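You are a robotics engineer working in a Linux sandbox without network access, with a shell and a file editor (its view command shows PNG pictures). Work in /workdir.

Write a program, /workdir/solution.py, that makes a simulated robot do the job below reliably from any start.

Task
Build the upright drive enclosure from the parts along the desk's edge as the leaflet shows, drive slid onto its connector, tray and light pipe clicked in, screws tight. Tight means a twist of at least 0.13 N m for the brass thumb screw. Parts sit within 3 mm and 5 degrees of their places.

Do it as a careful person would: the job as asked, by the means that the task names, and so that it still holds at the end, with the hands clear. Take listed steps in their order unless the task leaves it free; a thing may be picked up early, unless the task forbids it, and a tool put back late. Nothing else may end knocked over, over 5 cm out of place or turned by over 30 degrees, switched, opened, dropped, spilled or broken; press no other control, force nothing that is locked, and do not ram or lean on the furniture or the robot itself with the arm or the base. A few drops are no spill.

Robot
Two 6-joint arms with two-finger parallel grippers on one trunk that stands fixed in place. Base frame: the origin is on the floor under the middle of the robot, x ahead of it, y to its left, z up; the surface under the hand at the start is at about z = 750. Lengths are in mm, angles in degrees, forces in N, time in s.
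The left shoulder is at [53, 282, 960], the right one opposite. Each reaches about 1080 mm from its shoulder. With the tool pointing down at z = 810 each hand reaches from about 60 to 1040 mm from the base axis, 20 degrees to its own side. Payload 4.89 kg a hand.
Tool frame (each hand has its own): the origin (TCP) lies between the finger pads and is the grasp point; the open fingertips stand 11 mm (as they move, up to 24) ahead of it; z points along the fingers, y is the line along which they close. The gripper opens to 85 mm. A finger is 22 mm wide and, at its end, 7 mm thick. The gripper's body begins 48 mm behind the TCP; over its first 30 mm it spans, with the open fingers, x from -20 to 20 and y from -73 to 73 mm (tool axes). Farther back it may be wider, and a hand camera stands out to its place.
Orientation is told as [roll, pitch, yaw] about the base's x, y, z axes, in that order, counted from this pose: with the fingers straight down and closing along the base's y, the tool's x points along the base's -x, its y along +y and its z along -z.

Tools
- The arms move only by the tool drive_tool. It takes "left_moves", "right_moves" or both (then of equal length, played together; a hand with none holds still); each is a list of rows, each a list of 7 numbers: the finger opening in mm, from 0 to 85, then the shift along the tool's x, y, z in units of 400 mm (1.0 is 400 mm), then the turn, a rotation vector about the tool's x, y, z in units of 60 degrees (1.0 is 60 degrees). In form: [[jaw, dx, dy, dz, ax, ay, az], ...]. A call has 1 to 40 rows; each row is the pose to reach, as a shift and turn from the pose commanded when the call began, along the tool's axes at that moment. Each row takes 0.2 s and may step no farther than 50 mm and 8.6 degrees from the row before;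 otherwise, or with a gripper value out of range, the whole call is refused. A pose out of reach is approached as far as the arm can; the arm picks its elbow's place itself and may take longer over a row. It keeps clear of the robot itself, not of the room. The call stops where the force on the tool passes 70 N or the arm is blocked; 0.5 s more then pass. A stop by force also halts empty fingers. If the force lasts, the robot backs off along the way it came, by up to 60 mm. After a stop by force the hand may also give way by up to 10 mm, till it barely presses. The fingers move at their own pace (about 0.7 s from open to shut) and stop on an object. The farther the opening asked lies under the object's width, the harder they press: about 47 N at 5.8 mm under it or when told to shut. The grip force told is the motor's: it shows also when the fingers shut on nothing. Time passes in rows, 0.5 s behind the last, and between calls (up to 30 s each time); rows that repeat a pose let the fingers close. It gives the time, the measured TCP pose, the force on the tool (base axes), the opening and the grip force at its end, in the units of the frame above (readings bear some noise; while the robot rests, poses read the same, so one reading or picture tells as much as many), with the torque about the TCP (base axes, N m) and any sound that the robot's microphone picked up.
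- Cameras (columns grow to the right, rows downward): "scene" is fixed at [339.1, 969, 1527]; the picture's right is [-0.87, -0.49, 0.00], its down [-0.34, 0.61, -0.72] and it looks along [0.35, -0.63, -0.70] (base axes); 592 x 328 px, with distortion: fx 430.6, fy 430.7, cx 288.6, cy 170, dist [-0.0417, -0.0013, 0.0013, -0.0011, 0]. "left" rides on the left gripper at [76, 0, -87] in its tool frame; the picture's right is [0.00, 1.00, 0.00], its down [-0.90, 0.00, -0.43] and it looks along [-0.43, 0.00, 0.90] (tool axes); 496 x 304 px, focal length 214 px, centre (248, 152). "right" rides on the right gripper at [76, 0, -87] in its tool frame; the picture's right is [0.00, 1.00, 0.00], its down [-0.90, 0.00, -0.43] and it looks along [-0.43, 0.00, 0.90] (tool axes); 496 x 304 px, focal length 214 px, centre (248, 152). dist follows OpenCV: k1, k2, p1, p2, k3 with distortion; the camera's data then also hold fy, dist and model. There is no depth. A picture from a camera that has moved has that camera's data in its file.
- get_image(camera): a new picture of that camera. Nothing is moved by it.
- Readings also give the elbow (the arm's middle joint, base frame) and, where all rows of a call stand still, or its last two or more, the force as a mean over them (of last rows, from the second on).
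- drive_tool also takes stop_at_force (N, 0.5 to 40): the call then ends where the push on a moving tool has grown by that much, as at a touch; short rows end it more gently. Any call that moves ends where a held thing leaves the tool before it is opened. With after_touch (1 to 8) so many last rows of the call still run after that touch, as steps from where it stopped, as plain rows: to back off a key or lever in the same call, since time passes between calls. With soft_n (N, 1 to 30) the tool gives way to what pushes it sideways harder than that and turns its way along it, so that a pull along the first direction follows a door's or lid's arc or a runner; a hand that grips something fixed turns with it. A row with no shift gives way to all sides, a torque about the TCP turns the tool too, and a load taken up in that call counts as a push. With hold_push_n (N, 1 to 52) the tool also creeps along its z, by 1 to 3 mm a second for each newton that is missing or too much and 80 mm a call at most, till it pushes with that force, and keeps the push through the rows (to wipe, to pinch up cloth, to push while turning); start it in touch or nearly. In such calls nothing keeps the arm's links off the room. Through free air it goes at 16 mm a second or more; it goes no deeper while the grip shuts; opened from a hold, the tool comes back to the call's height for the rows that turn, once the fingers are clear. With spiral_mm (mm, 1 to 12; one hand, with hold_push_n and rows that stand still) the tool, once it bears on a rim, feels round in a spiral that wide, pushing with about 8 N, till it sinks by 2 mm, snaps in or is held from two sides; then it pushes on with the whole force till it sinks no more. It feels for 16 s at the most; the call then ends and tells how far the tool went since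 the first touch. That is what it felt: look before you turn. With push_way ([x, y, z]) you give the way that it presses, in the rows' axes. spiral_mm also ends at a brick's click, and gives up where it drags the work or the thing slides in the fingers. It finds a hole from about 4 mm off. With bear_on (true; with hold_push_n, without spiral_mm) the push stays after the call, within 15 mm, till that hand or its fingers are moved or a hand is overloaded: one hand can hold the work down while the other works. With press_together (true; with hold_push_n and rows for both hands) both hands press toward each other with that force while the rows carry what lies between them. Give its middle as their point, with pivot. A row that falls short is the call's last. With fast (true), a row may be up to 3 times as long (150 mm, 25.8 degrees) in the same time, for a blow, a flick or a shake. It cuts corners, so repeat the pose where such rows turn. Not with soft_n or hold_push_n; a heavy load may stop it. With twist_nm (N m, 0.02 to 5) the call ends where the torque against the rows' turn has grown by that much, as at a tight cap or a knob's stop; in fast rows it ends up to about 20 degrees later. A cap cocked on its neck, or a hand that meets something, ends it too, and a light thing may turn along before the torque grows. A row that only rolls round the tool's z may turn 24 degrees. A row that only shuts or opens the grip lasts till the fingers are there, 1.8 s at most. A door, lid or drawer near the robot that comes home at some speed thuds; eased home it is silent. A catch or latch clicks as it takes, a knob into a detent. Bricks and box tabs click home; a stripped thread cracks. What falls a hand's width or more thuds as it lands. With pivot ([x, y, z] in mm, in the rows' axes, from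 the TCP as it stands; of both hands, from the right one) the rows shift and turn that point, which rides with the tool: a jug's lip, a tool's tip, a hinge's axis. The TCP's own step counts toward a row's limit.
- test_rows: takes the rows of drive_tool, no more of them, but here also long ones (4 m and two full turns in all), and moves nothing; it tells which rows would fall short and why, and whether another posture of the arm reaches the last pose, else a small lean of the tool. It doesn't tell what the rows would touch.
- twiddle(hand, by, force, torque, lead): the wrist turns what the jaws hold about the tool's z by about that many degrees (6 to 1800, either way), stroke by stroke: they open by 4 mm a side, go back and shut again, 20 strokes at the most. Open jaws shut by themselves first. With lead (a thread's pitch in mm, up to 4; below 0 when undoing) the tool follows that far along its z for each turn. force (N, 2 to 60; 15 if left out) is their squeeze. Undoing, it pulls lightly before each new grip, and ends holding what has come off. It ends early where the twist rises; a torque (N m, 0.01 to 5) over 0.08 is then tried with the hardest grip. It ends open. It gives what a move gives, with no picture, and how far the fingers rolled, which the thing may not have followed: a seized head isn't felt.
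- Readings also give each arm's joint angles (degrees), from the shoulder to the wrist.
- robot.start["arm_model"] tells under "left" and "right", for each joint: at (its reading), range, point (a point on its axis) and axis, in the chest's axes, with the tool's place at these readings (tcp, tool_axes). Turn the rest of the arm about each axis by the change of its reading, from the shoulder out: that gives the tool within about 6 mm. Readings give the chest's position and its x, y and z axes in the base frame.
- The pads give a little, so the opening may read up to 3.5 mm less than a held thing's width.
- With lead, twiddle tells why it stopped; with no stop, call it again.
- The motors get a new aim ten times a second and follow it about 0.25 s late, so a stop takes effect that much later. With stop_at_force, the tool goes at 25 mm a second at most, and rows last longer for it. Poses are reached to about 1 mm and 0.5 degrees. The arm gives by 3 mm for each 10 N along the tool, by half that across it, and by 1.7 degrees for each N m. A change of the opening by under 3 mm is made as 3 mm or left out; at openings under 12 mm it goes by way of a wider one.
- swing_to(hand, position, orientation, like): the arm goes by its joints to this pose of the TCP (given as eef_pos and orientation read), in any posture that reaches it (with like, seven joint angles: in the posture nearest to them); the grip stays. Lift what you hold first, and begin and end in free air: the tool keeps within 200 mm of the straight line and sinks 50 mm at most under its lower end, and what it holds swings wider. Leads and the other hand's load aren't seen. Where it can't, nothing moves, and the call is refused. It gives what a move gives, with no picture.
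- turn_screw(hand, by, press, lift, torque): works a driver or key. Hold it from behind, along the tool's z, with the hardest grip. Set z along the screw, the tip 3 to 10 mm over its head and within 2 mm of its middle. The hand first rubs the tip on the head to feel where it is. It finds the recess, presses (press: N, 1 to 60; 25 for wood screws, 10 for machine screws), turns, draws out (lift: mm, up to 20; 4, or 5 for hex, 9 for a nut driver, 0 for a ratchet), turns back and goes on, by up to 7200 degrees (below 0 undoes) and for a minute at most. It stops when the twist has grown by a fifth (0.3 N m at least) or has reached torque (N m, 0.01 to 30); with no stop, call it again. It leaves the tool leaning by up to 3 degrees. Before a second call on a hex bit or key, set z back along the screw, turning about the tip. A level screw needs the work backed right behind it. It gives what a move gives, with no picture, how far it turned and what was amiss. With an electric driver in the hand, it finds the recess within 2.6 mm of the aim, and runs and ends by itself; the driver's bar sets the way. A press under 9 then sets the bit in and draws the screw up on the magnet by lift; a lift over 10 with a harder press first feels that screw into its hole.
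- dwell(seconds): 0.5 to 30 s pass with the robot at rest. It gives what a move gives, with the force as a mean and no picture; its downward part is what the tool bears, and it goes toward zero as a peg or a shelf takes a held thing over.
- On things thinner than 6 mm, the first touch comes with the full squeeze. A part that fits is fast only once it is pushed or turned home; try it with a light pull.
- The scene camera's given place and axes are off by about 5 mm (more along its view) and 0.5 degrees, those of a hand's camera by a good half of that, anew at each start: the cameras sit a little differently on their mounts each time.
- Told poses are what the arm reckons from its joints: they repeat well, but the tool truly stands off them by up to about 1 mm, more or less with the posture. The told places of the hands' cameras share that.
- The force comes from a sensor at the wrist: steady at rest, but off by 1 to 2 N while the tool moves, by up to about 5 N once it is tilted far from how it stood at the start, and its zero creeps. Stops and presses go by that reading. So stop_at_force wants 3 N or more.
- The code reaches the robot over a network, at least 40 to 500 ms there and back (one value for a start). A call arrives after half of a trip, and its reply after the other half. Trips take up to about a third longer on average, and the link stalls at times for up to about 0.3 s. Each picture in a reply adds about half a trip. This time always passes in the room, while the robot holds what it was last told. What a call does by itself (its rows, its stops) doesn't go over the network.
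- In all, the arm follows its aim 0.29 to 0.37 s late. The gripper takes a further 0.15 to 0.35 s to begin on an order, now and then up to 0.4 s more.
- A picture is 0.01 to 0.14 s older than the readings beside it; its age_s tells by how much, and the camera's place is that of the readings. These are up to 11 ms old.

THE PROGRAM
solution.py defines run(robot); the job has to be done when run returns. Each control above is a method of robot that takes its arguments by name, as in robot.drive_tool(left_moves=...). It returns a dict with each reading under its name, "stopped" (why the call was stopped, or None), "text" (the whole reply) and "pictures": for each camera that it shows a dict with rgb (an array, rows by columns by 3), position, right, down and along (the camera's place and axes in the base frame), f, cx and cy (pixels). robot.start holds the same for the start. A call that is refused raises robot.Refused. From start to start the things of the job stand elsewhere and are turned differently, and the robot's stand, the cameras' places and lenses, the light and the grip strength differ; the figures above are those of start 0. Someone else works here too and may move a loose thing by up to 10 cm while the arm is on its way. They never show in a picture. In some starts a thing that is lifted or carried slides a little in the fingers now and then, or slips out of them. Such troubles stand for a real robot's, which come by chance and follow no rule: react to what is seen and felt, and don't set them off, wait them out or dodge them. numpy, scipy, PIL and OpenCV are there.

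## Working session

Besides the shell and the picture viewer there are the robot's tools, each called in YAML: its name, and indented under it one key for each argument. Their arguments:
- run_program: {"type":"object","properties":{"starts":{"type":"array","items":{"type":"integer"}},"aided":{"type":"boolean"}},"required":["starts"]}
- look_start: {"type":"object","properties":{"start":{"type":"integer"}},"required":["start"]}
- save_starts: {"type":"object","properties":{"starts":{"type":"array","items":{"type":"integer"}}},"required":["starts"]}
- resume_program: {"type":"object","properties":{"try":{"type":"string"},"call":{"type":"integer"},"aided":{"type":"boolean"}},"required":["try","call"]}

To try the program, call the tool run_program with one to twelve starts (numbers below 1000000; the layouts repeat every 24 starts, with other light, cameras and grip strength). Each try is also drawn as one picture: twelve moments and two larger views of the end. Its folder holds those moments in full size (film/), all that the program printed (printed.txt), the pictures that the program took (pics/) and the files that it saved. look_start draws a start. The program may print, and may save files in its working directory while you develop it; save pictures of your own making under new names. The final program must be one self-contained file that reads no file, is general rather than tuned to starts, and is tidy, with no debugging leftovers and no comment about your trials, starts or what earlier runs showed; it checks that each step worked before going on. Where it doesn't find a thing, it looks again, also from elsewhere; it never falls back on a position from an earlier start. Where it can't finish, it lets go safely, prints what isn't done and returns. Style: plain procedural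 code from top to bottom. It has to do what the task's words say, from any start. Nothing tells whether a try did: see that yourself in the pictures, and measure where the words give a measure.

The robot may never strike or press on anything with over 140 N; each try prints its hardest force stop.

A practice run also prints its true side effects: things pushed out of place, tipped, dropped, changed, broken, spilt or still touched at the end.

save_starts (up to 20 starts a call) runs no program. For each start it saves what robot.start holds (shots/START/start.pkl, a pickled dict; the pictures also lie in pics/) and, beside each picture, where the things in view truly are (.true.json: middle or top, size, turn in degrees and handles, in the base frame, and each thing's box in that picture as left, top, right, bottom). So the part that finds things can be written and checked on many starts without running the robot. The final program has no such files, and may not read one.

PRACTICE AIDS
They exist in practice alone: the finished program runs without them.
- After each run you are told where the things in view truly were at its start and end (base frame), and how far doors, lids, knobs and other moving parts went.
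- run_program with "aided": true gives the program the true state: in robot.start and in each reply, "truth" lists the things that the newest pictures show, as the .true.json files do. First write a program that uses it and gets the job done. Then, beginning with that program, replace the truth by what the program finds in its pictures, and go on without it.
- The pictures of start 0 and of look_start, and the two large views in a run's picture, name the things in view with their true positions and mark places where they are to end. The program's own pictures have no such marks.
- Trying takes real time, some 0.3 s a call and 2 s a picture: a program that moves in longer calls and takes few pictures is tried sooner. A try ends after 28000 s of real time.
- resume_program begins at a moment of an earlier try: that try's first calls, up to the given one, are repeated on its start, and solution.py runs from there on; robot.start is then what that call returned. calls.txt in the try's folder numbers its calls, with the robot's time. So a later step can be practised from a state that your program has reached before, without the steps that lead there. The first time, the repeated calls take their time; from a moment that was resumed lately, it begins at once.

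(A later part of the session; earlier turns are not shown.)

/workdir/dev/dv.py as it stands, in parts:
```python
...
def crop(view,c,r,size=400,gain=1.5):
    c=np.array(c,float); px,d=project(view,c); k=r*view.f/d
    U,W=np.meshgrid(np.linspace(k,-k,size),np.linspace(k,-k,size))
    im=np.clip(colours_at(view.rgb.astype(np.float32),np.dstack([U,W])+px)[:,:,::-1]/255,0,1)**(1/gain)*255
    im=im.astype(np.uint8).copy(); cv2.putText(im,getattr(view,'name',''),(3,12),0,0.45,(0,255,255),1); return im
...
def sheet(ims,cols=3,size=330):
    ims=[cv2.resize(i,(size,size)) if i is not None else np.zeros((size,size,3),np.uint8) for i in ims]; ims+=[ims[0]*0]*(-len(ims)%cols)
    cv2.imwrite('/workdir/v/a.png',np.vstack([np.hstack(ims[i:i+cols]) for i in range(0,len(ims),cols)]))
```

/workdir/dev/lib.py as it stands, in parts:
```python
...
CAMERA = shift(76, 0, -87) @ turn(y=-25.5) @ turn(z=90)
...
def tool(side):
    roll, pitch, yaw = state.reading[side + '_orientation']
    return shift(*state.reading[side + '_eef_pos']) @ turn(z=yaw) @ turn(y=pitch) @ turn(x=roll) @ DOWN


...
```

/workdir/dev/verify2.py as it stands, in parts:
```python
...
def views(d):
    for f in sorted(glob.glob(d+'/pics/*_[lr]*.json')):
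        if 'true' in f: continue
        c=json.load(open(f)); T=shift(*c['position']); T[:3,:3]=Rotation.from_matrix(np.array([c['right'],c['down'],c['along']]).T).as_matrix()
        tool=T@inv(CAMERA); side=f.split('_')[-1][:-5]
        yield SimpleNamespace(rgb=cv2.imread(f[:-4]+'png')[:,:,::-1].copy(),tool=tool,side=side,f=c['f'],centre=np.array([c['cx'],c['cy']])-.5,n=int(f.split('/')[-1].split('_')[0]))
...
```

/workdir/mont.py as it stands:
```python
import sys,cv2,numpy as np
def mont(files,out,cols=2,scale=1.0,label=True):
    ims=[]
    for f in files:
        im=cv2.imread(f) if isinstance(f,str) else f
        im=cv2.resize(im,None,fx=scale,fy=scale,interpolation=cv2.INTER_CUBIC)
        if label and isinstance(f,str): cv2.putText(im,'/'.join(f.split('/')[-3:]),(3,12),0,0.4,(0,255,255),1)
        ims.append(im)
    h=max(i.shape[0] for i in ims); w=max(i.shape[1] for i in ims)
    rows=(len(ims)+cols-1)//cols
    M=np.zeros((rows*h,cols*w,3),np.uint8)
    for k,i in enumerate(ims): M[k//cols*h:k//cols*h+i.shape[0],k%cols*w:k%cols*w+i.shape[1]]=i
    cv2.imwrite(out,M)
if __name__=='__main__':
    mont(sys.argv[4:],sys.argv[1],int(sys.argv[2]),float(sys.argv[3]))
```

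View /workdir/v/a.png

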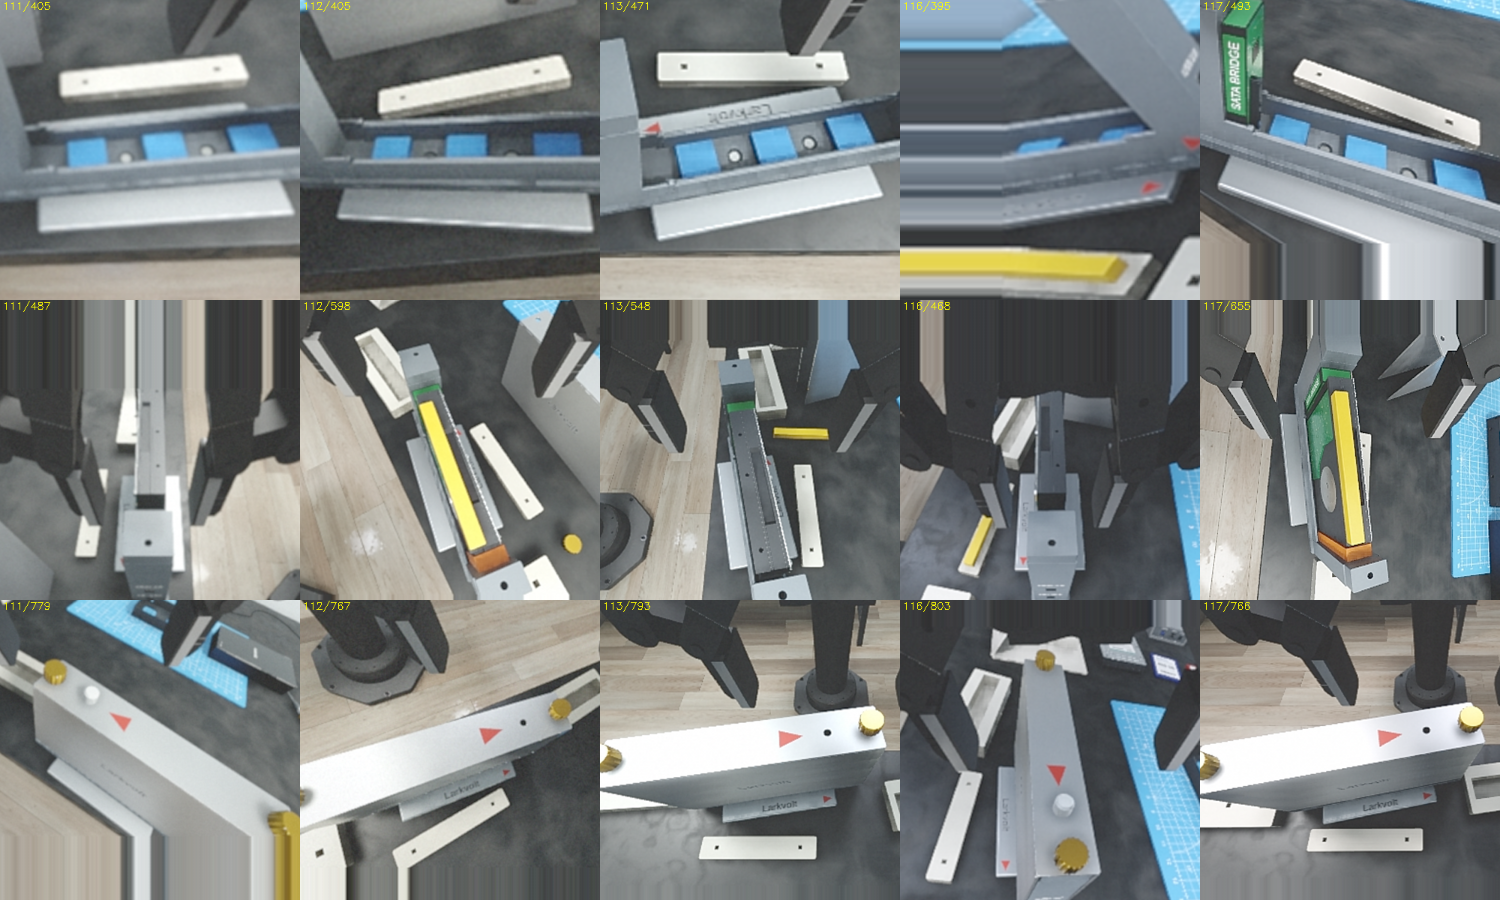

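```bash
cd /workdir && cmp solution.py dev/solution048.py && echo same && cat dev/verify2.py && cat dev/dv.py && for s in 111 112 113 116 117; do echo == $s; ls runs/048_start$s/ ; ls runs/048_start$s/pics | grep png | tr '\n' ' '; echo; cat runs/048_start$s/printed.txt; done
```

```text
same
"""measures the parts in an unaided run's own pictures, relative to the tray. usage: RUN start:x,y,yaw ..."""
from dv import *
import json
def views(d):
    for f in sorted(glob.glob(d+'/pics/*_[lr]*.json')):
        if 'true' in f: continue
        c=json.load(open(f)); T=shift(*c['position']); T[:3,:3]=Rotation.from_matrix(np.array([c['right'],c['down'],c['along']]).T).as_matrix()
        tool=T@inv(CAMERA); side=f.split('_')[-1][:-5]
        yield SimpleNamespace(rgb=cv2.imread(f[:-4]+'png')[:,:,::-1].copy(),tool=tool,side=side,f=c['f'],centre=np.array([c['cx'],c['cy']])-.5,n=int(f.split('/')[-1].split('_')[0]))
SEAT={'pad0':('pad',shift(-62,0,4)),'pad1':('pad',shift(-10,0,4)),'pad2':('pad',shift(40,0,4)),'board':('board',shift(71.7,0,8)),'drive':('drive',shift(-9.3,0,14)),'wedge':('wedge',shift(-88.8,0,8)),
      'rail':('rail',shift(-15,6.6,115.6)),'sleeve':('sleeve',shift(z=8)),'screw0':('screw',shift(-104,0,128)),'screw1':('screw',shift(104,0,128)),'pipe':('pipe',shift(68,0,128))}
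GROUPS=[['pad0','pad1','pad2'],['board','drive','wedge','rail'],['sleeve','screw0','screw1','pipe']]
if __name__=='__main__':
  for a in sys.argv[2:]:
    s,p=a.split(':'); x,y,yaw=map(float,p.split(',')); P=shift(x,y,760)@turn(z=yaw); R=list(views(f'runs/{sys.argv[1]}_start{s}'))
    M={h:calibrate([make_view(v.rgb,v.tool,CAMERA,85,v.f,v.centre) for v in [v for v in R if v.side==h and v.n>0][:len(STATIONS[h])]]) for h in SIDES}
    V=[]
    for v in R:
        px,d=project(SimpleNamespace(pose=v.tool@M[v.side],f=v.f,centre=v.centre),carry(P,np.array([0,0,60.])))
        if 0<d<330 and (abs(px-v.centre)<v.centre).all(): V.append(SimpleNamespace(**vars(make_view(v.rgb,v.tool,M[v.side],85,v.f,v.centre)),n=v.n))
    out=[]; ims=[]
    for g in GROUPS:
        B=[(SHAPES['stand'],P@shift(z=-10)),(SHAPES['tray'],P)]+[(SHAPES[SEAT[k][0]],P@SEAT[k][1]) for k in g]; F=[]
        for v in V:
            mo,m=fit(B,[v],P,(4,4,1,.2,.2,1.5))
            if m>.35:
                Q=moved(B,mo); S=[fit([b],[v],b[1],(.3,)*6,[c for c in Q if c is not b])[1] for b in Q[2:]]
                F.append((np.mean(np.sqrt(S)),v,Q))
        F.sort(key=lambda f:-f[0]); _,v,Q=F[0]; v.name=f'{s}/{v.n}'; ims.append(crop(v,carry(Q[1][1],np.array([0,0,15. if 'pad0' in g else 115])),95 if 'pad0' in g else 130))
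        for i,k in enumerate(g):
            r=[]
            for _,v,Q in F[:4]:
                b=Q[2+i]; fr=shift(*carry(b[1],b[0].middle)-Q[1][1][:3,3])@Q[1][1]; mo,m=fit([b],[v],fr,(2,2,1,2,2,2),[c for c in Q if c is not b]); r.append((m,step_of(inv(fr)@mo@fr)))
            m,e=max(r,key=lambda r:r[0]); out.append('%s %.1fmm/%.0fd(%.2f)'%(k,norm(e[:3]),norm(e[3:5] if k[:3] in('scr','pip') else e[3:]),m))
    print(s,*out,flush=True); pickle.dump(ims,open(f'/tmp/ver{s}.pkl','wb'))
import os; os.environ['OPENBLAS_NUM_THREADS']='1'
import sys,pickle,glob,time; sys.path[:0]=['/workdir/dev','/workdir']
with open(f'/tmp/lib{os.getpid()}.py','w') as _f: _f.write(''.join(open(f).read() for f in sorted(glob.glob('/workdir/dev/src/*.py'))))
import shutil; shutil.move(_f.name,f'/workdir/dev/l{os.getpid()}'); os.replace(f'/workdir/dev/l{os.getpid()}','/workdir/dev/lib.py')
import lib
from lib import *
from mont import mont
np.set_printoptions(precision=2,suppress=True,linewidth=220)
cv2.setNumThreads(1)
def rundir(s): return f'/workdir/runs/{"011" if s<12 else "012"}_start{s}'
TRUTH=pickle.load(open('/workdir/dev/truth.pkl','rb'))
def load_view(f,mount=None,reading=True):
    d=pickle.load(open(f,'rb')); (h,c),=d['pictures'].items(); r=d.get('last',{h+'_gripper_width':85}); reading=reading and 'last' in d
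    T=shift(*c['position']); T[:3,:3]=Rotation.from_matrix(np.array([c['right'],c['down'],c['along']]).T).as_matrix()
    tool=T@inv(lib.CAMERA); w=r[h+'_gripper_width']
    if reading: tool[:3,3]=r[h+'_eef_pos']
    return SimpleNamespace(**vars(make_view(c['rgb'],tool,mount[h] if mount else lib.CAMERA,w,c['f'],np.array([c['cx'],c['cy']])-0.5)),told=T,w=w,side=h,name=f.split('/')[-1][:-4],last=r,truth=d.get('truth'))
def overlay(view,bodies,K=4,screens=(),pad=12,gain=1.3,size=None,centre=None):
    P=project(view,visible_edges(bodies,view,screens)[0])[0]
    if not len(P): return None
    lo=np.maximum(P.min(0)-pad,0).astype(int); hi=np.minimum(P.max(0)+pad,(496,304)).astype(int)
    if centre is not None:
        c=project(view,np.array(centre,float))[0]; lo=np.maximum(c-pad,0).astype(int); hi=np.minimum(c+pad,(496,304)).astype(int)
        if (hi-lo).min()<5: return None
    if size: K=min(size[0]/(hi-lo)[0],size[1]/(hi-lo)[1])
    im=cv2.resize(np.clip(view.rgb[lo[1]:hi[1],lo[0]:hi[0],::-1]*float(gain),0,255).astype(np.uint8),None,fx=K,fy=K,interpolation=cv2.INTER_CUBIC)
    for p in P: cv2.circle(im,tuple(np.round(((p-lo+0.5)*K-0.5)*8).astype(int)),8,(255,0,255),-1,cv2.LINE_AA,3)
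    im=im[::-1,::-1].copy(); cv2.putText(im,getattr(view,'name',''),(3,12),0,0.45,(0,255,255),1)
    return im
def ortho(view,P,u,v,K=8):
    U,V=np.meshgrid(np.arange(u[0],u[1],1/K),np.arange(v[1],v[0],-1/K))
    px,_=project(view,carry(P,np.dstack([U,V,0*U])))
    return colours_at(view.rgb.astype(np.float32),px)
def gridded(im,u,v,K=8,gain=1.5,grid=10):
    im=np.clip(im[:,:,::-1]*float(gain),0,255).astype(np.uint8).copy()
    for a in range(int(np.ceil(u[0]/grid))*grid,int(u[1]),grid):
        cv2.putText(im,str(a),(int((a-u[0])*K)-8,10),0,0.35,(0,255,255),1)
        for b in range(int(np.ceil(v[0]/grid))*grid,int(v[1]),grid):
            cv2.drawMarker(im,(int((a-u[0])*K),int((v[1]-b)*K)),(0,255,255),0,4)
            cv2.putText(im,str(b),(0,int((v[1]-b)*K)+4),0,0.35,(0,255,255),1)
    return im
def mounts(s):
    f=f'/workdir/v/mount{s}.pkl'
    if not os.path.exists(f):
        pickle.dump({h:calibrate([load_view(g) for g in sorted(glob.glob(rundir(s)+f'/{h}?.pkl'))]) for h in SIDES},open(f,'wb'))
    return pickle.load(open(f,'rb'))
def survey_views(s):
    m=mounts(s); return [load_view(g,m) for h in SIDES for g in sorted(glob.glob(rundir(s)+f'/{h}?.pkl'))]
def run_views(run,pat='*'):
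    d=glob.glob(f'/workdir/runs/{run}*')[0]; m=mounts(int(d.split('start')[1]))
    return [load_view(g,m) for p in pat.split() for g in sorted(glob.glob(f'{d}/{p}.pkl'))]
NAMES={'enclosure stand':'stand','upright tray':'tray','damper pad':'pad','bridge board':'board','archive drive':'drive','locking wedge':'wedge','drive rail':'rail','upright sleeve':'sleeve','brass thumb screw':'screw','light pipe':'pipe','rail holder':'rail holder','enclosure parts holder':'parts holder','archive drive holder':'drive holder'}
def guesses(t):
    k=NAMES[t['name']]; sh=SHAPES[k]; C=shift(*t['centre'][:2],np.mean([t['centre'][2],np.mean(t['foot_top_z'])])); y=t['yaw']; B=shift(*-sh.middle)
    if k in('board','drive'): return [C@turn(z=y-90)@B]
    if t['tilt']<30: return [C@turn(z=y)@B]
    if k in('tray','rail'): return [C@turn(z=y)@turn(x=sg*t['tilt'])@B for sg in(1,-1)]
    return [C@turn(z=a)@turn(y=t['tilt'])@B for a in range(0,360,20)]
def fit_truth(t,V,screens=()):
    k=NAMES[t['name']]; sh=SHAPES[k]; R=[]
    for g in guesses(t):
        mo,m=fit([(sh,g)],V,shift(*carry(g,sh.middle)),(1,1,1,2,2,6 if k=='pipe' else 1),screens); R.append((m,0,mo@g,g))
    return max(R,key=lambda r:r[0])
def poses(s): return pickle.load(open('/workdir/dev/poses.pkl','rb'))[s]
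def pose_of(s,k,i=0): return [P for n,P in poses(s) if n==k][i]
def refit(k,P,V,sp=(1,1,1,.3,.3,1),screens=()):
    mo,m=fit([(SHAPES[k],P)],V,shift(*carry(P,SHAPES[k].middle)),sp,screens); return mo@P,m
def profile(V,P,a,b,u,v,ru,rv,K=20):
    """cross-section: mean edge strength of the line a-b (part frame) shifted by u,v over views"""
    U,W=np.meshgrid(np.arange(*ru,1/K),np.arange(rv[1],rv[0],-1/K)); acc=0
    for view in V:
        im=0
        for t in np.linspace(0,1,25):
            pts=np.array(a)+(np.subtract(b,a))*t+U[...,None]*u+W[...,None]*v
            im=im+colours_at(16*np.sqrt(view.rgb.astype(np.float32)+10),project(view,carry(P,pts))[0])/25
        im=cv2.GaussianBlur(im,(0,0),2)
        g=np.sqrt((np.gradient(im,axis=0)**2+np.gradient(im,axis=1)**2).sum(2))*K
        acc=acc+g/(g+25)
    return np.repeat((acc/acc.max()*255)[...,None],3,2)
def crop(view,c,r,size=400,gain=1.5):
    c=np.array(c,float); px,d=project(view,c); k=r*view.f/d
    U,W=np.meshgrid(np.linspace(k,-k,size),np.linspace(k,-k,size))
    im=np.clip(colours_at(view.rgb.astype(np.float32),np.dstack([U,W])+px)[:,:,::-1]/255,0,1)**(1/gain)*255
    im=im.astype(np.uint8).copy(); cv2.putText(im,getattr(view,'name',''),(3,12),0,0.45,(0,255,255),1); return im
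def xview(run,n):
    f=sorted(glob.glob(f'/workdir/runs/{run}/v{n}*.pkl'))[0]; v=SimpleNamespace(**pickle.load(open(f,'rb'))); v.hand=hand_bodies(v.tool,v.w)[:1]
    v.things=[SimpleNamespace(**t) for t in v.things]; return v
def thing(v,k,i=0): return [t for t in v.things if t.kind==k][i]
def xviews(run,a,b): return [xview(run,f[-8:-4]) for f in sorted(glob.glob(f'/workdir/runs/{run}/v*.pkl')) if a<=int(f[-8:-4])<=b]
def sheet(ims,cols=3,size=330):
    ims=[cv2.resize(i,(size,size)) if i is not None else np.zeros((size,size,3),np.uint8) for i in ims]; ims+=[ims[0]*0]*(-len(ims)%cols)
    cv2.imwrite('/workdir/v/a.png',np.vstack([np.hstack(ims[i:i+cols]) for i in range(0,len(ims),cols)]))
== 111
calls.txt
film
film.png
pics
printed.txt
solution.py
000_left.png 000_right.png 000_scene.png 004_left.png 007_left.png 009_left.png 012_left.png 015_left.png 017_left.png 020_left.png 026_right.png 028_right.png 031_right.png 033_right.png 036_right.png 038_right.png 041_right.png 043_right.png 046_right.png 049_right.png 053_right.png 066_right.png 075_right.png 077_right.png 081_right.png 091_right.png 102_left.png 104_left.png 108_left.png 123_left.png 131_left.png 133_left.png 139_right.png 142_right.png 144_right.png 146_right.png 151_right.png 159_right.png 175_right.png 177_right.png 181_right.png 183_right.png 186_right.png 190_right.png 192_right.png 195_right.png 197_right.png 199_right.png 202_right.png 205_right.png 221_right.png 237_right.png 240_right.png 256_right.png 260_right.png 270_right.png 273_right.png 275_right.png 278_right.png 281_right.png 289_right.png 310_right.png 313_right.png 331_right.png 333_right.png 336_right.png 338_right.png 342_right.png 352_right.png 376_right.png 378_right.png 403_right.png 405_right.png 407_right.png 409_right.png 412_right.png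 421_right.png 435_right.png 437_right.png 443_left.png 445_left.png 447_left.png 449_left.png 452_left.png 463_left.png 479_left.png 482_left.png 487_left.png 495_right.png 519_right.png 521_right.png 523_right.png 526_right.png 529_right.png 537_right.png 550_right.png 553_right.png 558_left.png 561_left.png 563_left.png 565_left.png 568_left.png 581_left.png 598_left.png 600_left.png 603_left.png 606_left.png 608_left.png 610_left.png 613_left.png 620_left.png 633_left.png 636_left.png 640_right.png 642_right.png 644_right.png 646_right.png 649_right.png 657_right.png 679_right.png 682_right.png 685_right.png 687_right.png 691_right.png 699_right.png 710_right.png 725_left.png 727_left.png 731_left.png 738_left.png 747_left.png 750_left.png 753_left.png 756_left.png 760_left.png 767_left.png 779_left.png 781_left.png 
The enclosure is built.
== 112
calls.txt
film
film.png
pics
printed.txt
solution.py
000_left.png 000_right.png 000_scene.png 004_left.png 007_left.png 009_left.png 012_left.png 015_left.png 017_left.png 020_left.png 026_right.png 028_right.png 031_right.png 033_right.png 036_right.png 038_right.png 041_right.png 043_right.png 047_right.png 050_right.png 057_left.png 060_left.png 065_left.png 077_left.png 087_left.png 090_left.png 093_left.png 106_left.png 114_left.png 116_left.png 122_right.png 125_right.png 129_right.png 141_right.png 149_right.png 151_right.png 153_right.png 155_right.png 160_right.png 169_right.png 188_left.png 190_left.png 195_left.png 203_left.png 214_left.png 216_left.png 219_left.png 221_left.png 224_left.png 236_left.png 253_left.png 256_left.png 274_left.png 276_left.png 279_left.png 282_left.png 285_left.png 302_left.png 320_left.png 324_left.png 342_left.png 345_left.png 347_left.png 349_left.png 352_left.png 363_left.png 385_left.png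 388_left.png 403_right.png 405_right.png 408_right.png 410_right.png 413_right.png 423_right.png 430_right.png 432_right.png 437_left.png 440_left.png 442_left.png 445_left.png 449_left.png 466_left.png 480_left.png 482_left.png 486_left.png 495_right.png 519_right.png 521_right.png 523_right.png 525_right.png 528_right.png 536_right.png 549_right.png 551_right.png 554_right.png 556_right.png 558_right.png 560_right.png 564_right.png 574_right.png 589_right.png 591_right.png 595_left.png 598_left.png 600_left.png 602_left.png 606_left.png 617_left.png 633_left.png 635_left.png 640_right.png 642_right.png 644_right.png 647_right.png 650_right.png 658_right.png 685_left.png 687_left.png 691_left.png 704_left.png 711_left.png 713_left.png 715_left.png 718_left.png 721_left.png 733_left.png 747_left.png 761_right.png 763_right.png 765_right.png 767_right.png 769_right.png 771_right.png 775_right.png 777_right.png 781_right.png 788_right.png 799_right.png 801_right.png 
The enclosure is built.
== 113
calls.txt
film
film.png
pics
printed.txt
solution.py
000_left.png 000_right.png 000_scene.png 004_left.png 006_left.png 009_left.png 011_left.png 014_left.png 016_left.png 019_left.png 025_right.png 027_right.png 030_right.png 032_right.png 035_right.png 037_right.png 040_right.png 042_right.png 045_right.png 048_right.png 053_right.png 070_right.png 078_right.png 081_right.png 085_right.png 093_right.png 101_right.png 103_right.png 107_right.png 129_left.png 131_left.png 134_left.png 136_left.png 138_left.png 140_left.png 143_left.png 148_right.png 150_right.png 152_right.png 154_right.png 156_right.png 158_right.png 161_right.png 163_right.png 165_right.png 168_right.png 171_right.png 173_right.png 176_right.png 187_right.png 195_right.png 197_right.png 199_right.png 202_right.png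 205_right.png 207_right.png 211_right.png 221_right.png 232_right.png 235_right.png 237_right.png 240_right.png 244_right.png 251_right.png 267_right.png 270_right.png 287_right.png 290_right.png 306_right.png 310_right.png 326_right.png 329_right.png 344_right.png 346_right.png 348_right.png 350_right.png 353_right.png 366_right.png 388_right.png 392_right.png 409_right.png 412_right.png 416_right.png 418_right.png 421_right.png 435_right.png 457_right.png 460_right.png 471_right.png 473_right.png 475_right.png 477_right.png 480_right.png 489_right.png 504_right.png 506_right.png 508_right.png 510_right.png 514_right.png 517_right.png 520_right.png 530_right.png 546_right.png 548_right.png 555_left.png 566_right.png 588_right.png 590_right.png 592_right.png 594_right.png 599_right.png 606_right.png 618_right.png 621_right.png 624_right.png 626_right.png 629_right.png 631_right.png 635_right.png 642_right.png 657_right.png 659_right.png 665_left.png 667_left.png 670_left.png 673_left.png 676_left.png 684_left.png 701_left.png 704_left.png 708_right.png 710_right.png 712_right.png 714_right.png 718_right.png 727_right.png 743_right.png 745_right.png 747_right.png 750_right.png 753_right.png 763_right.png 775_right.png 787_right.png 789_right.png 791_right.png 793_right.png 795_right.png 797_right.png 801_right.png 806_right.png 808_right.png 811_right.png 813_right.png 815_right.png 817_right.png 821_right.png 828_right.png 835_right.png 837_right.png 
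Setback: something has slipped from the right hand.
The enclosure is built.
== 116
calls.txt
film
film.png
pics
printed.txt
solution.py
000_left.png 000_right.png 000_scene.png 004_left.png 007_left.png 009_left.png 012_left.png 015_left.png 017_left.png 020_left.png 026_right.png 028_right.png 031_right.png 033_right.png 036_right.png 038_right.png 041_right.png 043_right.png 050_left.png 054_left.png 059_left.png 074_left.png 082_left.png 085_left.png 090_right.png 093_right.png 098_right.png 107_right.png 117_right.png 120_right.png 123_right.png 126_right.png 130_right.png 145_right.png 168_left.png 170_left.png 173_left.png 175_left.png 178_left.png 187_left.png 212_left.png 216_left.png 235_right.png 237_right.png 240_right.png 242_right.png 246_right.png 253_right.png 278_right.png 282_right.png 308_right.png 311_right.png 330_left.png 332_left.png 335_left.png 337_left.png 340_left.png 353_left.png 365_left.png 368_left.png 390_right.png 393_right.png 395_right.png 397_right.png 400_right.png 408_right.png 419_right.png 421_right.png 426_left.png 429_left.png 432_left.png 434_left.png 437_left.png 444_left.png 458_left.png 460_left.png 468_right.png 476_left.png 509_right.png 511_right.png 513_right.png 515_right.png 519_right.png 534_right.png 549_right.png 551_right.png 557_left.png 559_left.png 561_left.png 564_left.png 568_left.png 575_left.png 591_left.png 593_left.png 596_left.png 598_left.png 600_left.png 602_left.png 605_left.png 613_left.png 625_left.png 627_left.png 629_left.png 632_left.png 636_left.png 646_left.png 655_left.png 657_left.png 659_left.png 661_left.png 664_left.png 675_left.png 702_right.png 704_right.png 706_right.png 708_right.png 711_right.png 720_right.png 731_right.png 743_right.png 746_right.png 750_right.png 763_right.png 771_right.png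 773_right.png 776_right.png 778_right.png 782_right.png 790_right.png 801_right.png 803_right.png 
The enclosure is built.
== 117
calls.txt
film
film.png
pics
printed.txt
solution.py
000_left.png 000_right.png 000_scene.png 004_left.png 006_left.png 009_left.png 011_left.png 014_left.png 016_left.png 019_left.png 025_right.png 027_right.png 030_right.png 032_right.png 035_right.png 037_right.png 040_right.png 042_right.png 049_left.png 052_left.png 057_left.png 067_left.png 080_right.png 082_right.png 085_right.png 087_right.png 090_right.png 093_right.png 096_right.png 098_right.png 103_right.png 116_right.png 127_right.png 130_right.png 132_right.png 135_right.png 139_right.png 149_right.png 159_right.png 161_right.png 166_right.png 176_right.png 185_right.png 187_right.png 189_right.png 191_right.png 195_right.png 204_right.png 223_right.png 225_right.png 227_right.png 230_right.png 233_right.png 247_right.png 270_right.png 274_right.png 293_right.png 296_right.png 315_right.png 319_right.png 334_right.png 337_right.png 339_right.png 341_right.png 344_right.png 355_right.png 379_right.png 383_right.png 392_right.png 394_right.png 398_right.png 401_right.png 404_right.png 411_right.png 434_right.png 437_right.png 447_right.png 449_right.png 451_right.png 453_right.png 456_right.png 472_right.png 483_right.png 491_right.png 493_right.png 495_right.png 497_right.png 499_right.png 501_right.png 504_right.png 518_right.png 530_right.png 533_right.png 540_left.png 553_right.png 576_right.png 578_right.png 580_right.png 582_right.png 587_right.png 596_right.png 611_right.png 614_right.png 620_left.png 622_left.png 624_left.png 626_left.png 629_left.png 639_left.png 655_left.png 657_left.png 659_left.png 661_left.png 663_left.png 666_left.png 669_left.png 677_left.png 685_left.png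 688_left.png 692_right.png 694_right.png 696_right.png 698_right.png 702_right.png 709_right.png 724_right.png 726_right.png 728_right.png 730_right.png 733_right.png 741_right.png 764_right.png 766_right.png 769_right.png 771_right.png 775_right.png 782_right.png 796_right.png 799_right.png 
The enclosure is built.
```

```bash
cd /workdir; wc -l solution.py
```

```text
2095 solution.py
```

```bash
cd /workdir && cat > /tmp/b.py <<'E'
from verify2 import *
def pick(s,ns,c,r):
    out=[]
    for v in views(f'runs/048_start{s}'):
        if v.n in ns:
            w=SimpleNamespace(rgb=v.rgb,pose=v.tool@CAMERA,f=v.f,centre=v.centre,name=f'{s}/{v.n}')
            out.append(crop(w,c,r,size=400,gain=1.6))
    return out
ims=pick(111,(310,313,479,482),(717,13,850),150)+pick(113,(388,392,546,548),(722,-93,850),150)+pick(116,(168,170,458,460),(807,0,850),150)
sheet(ims,4,380)
E
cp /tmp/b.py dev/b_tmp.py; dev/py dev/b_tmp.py
```

```text
(no output)
```

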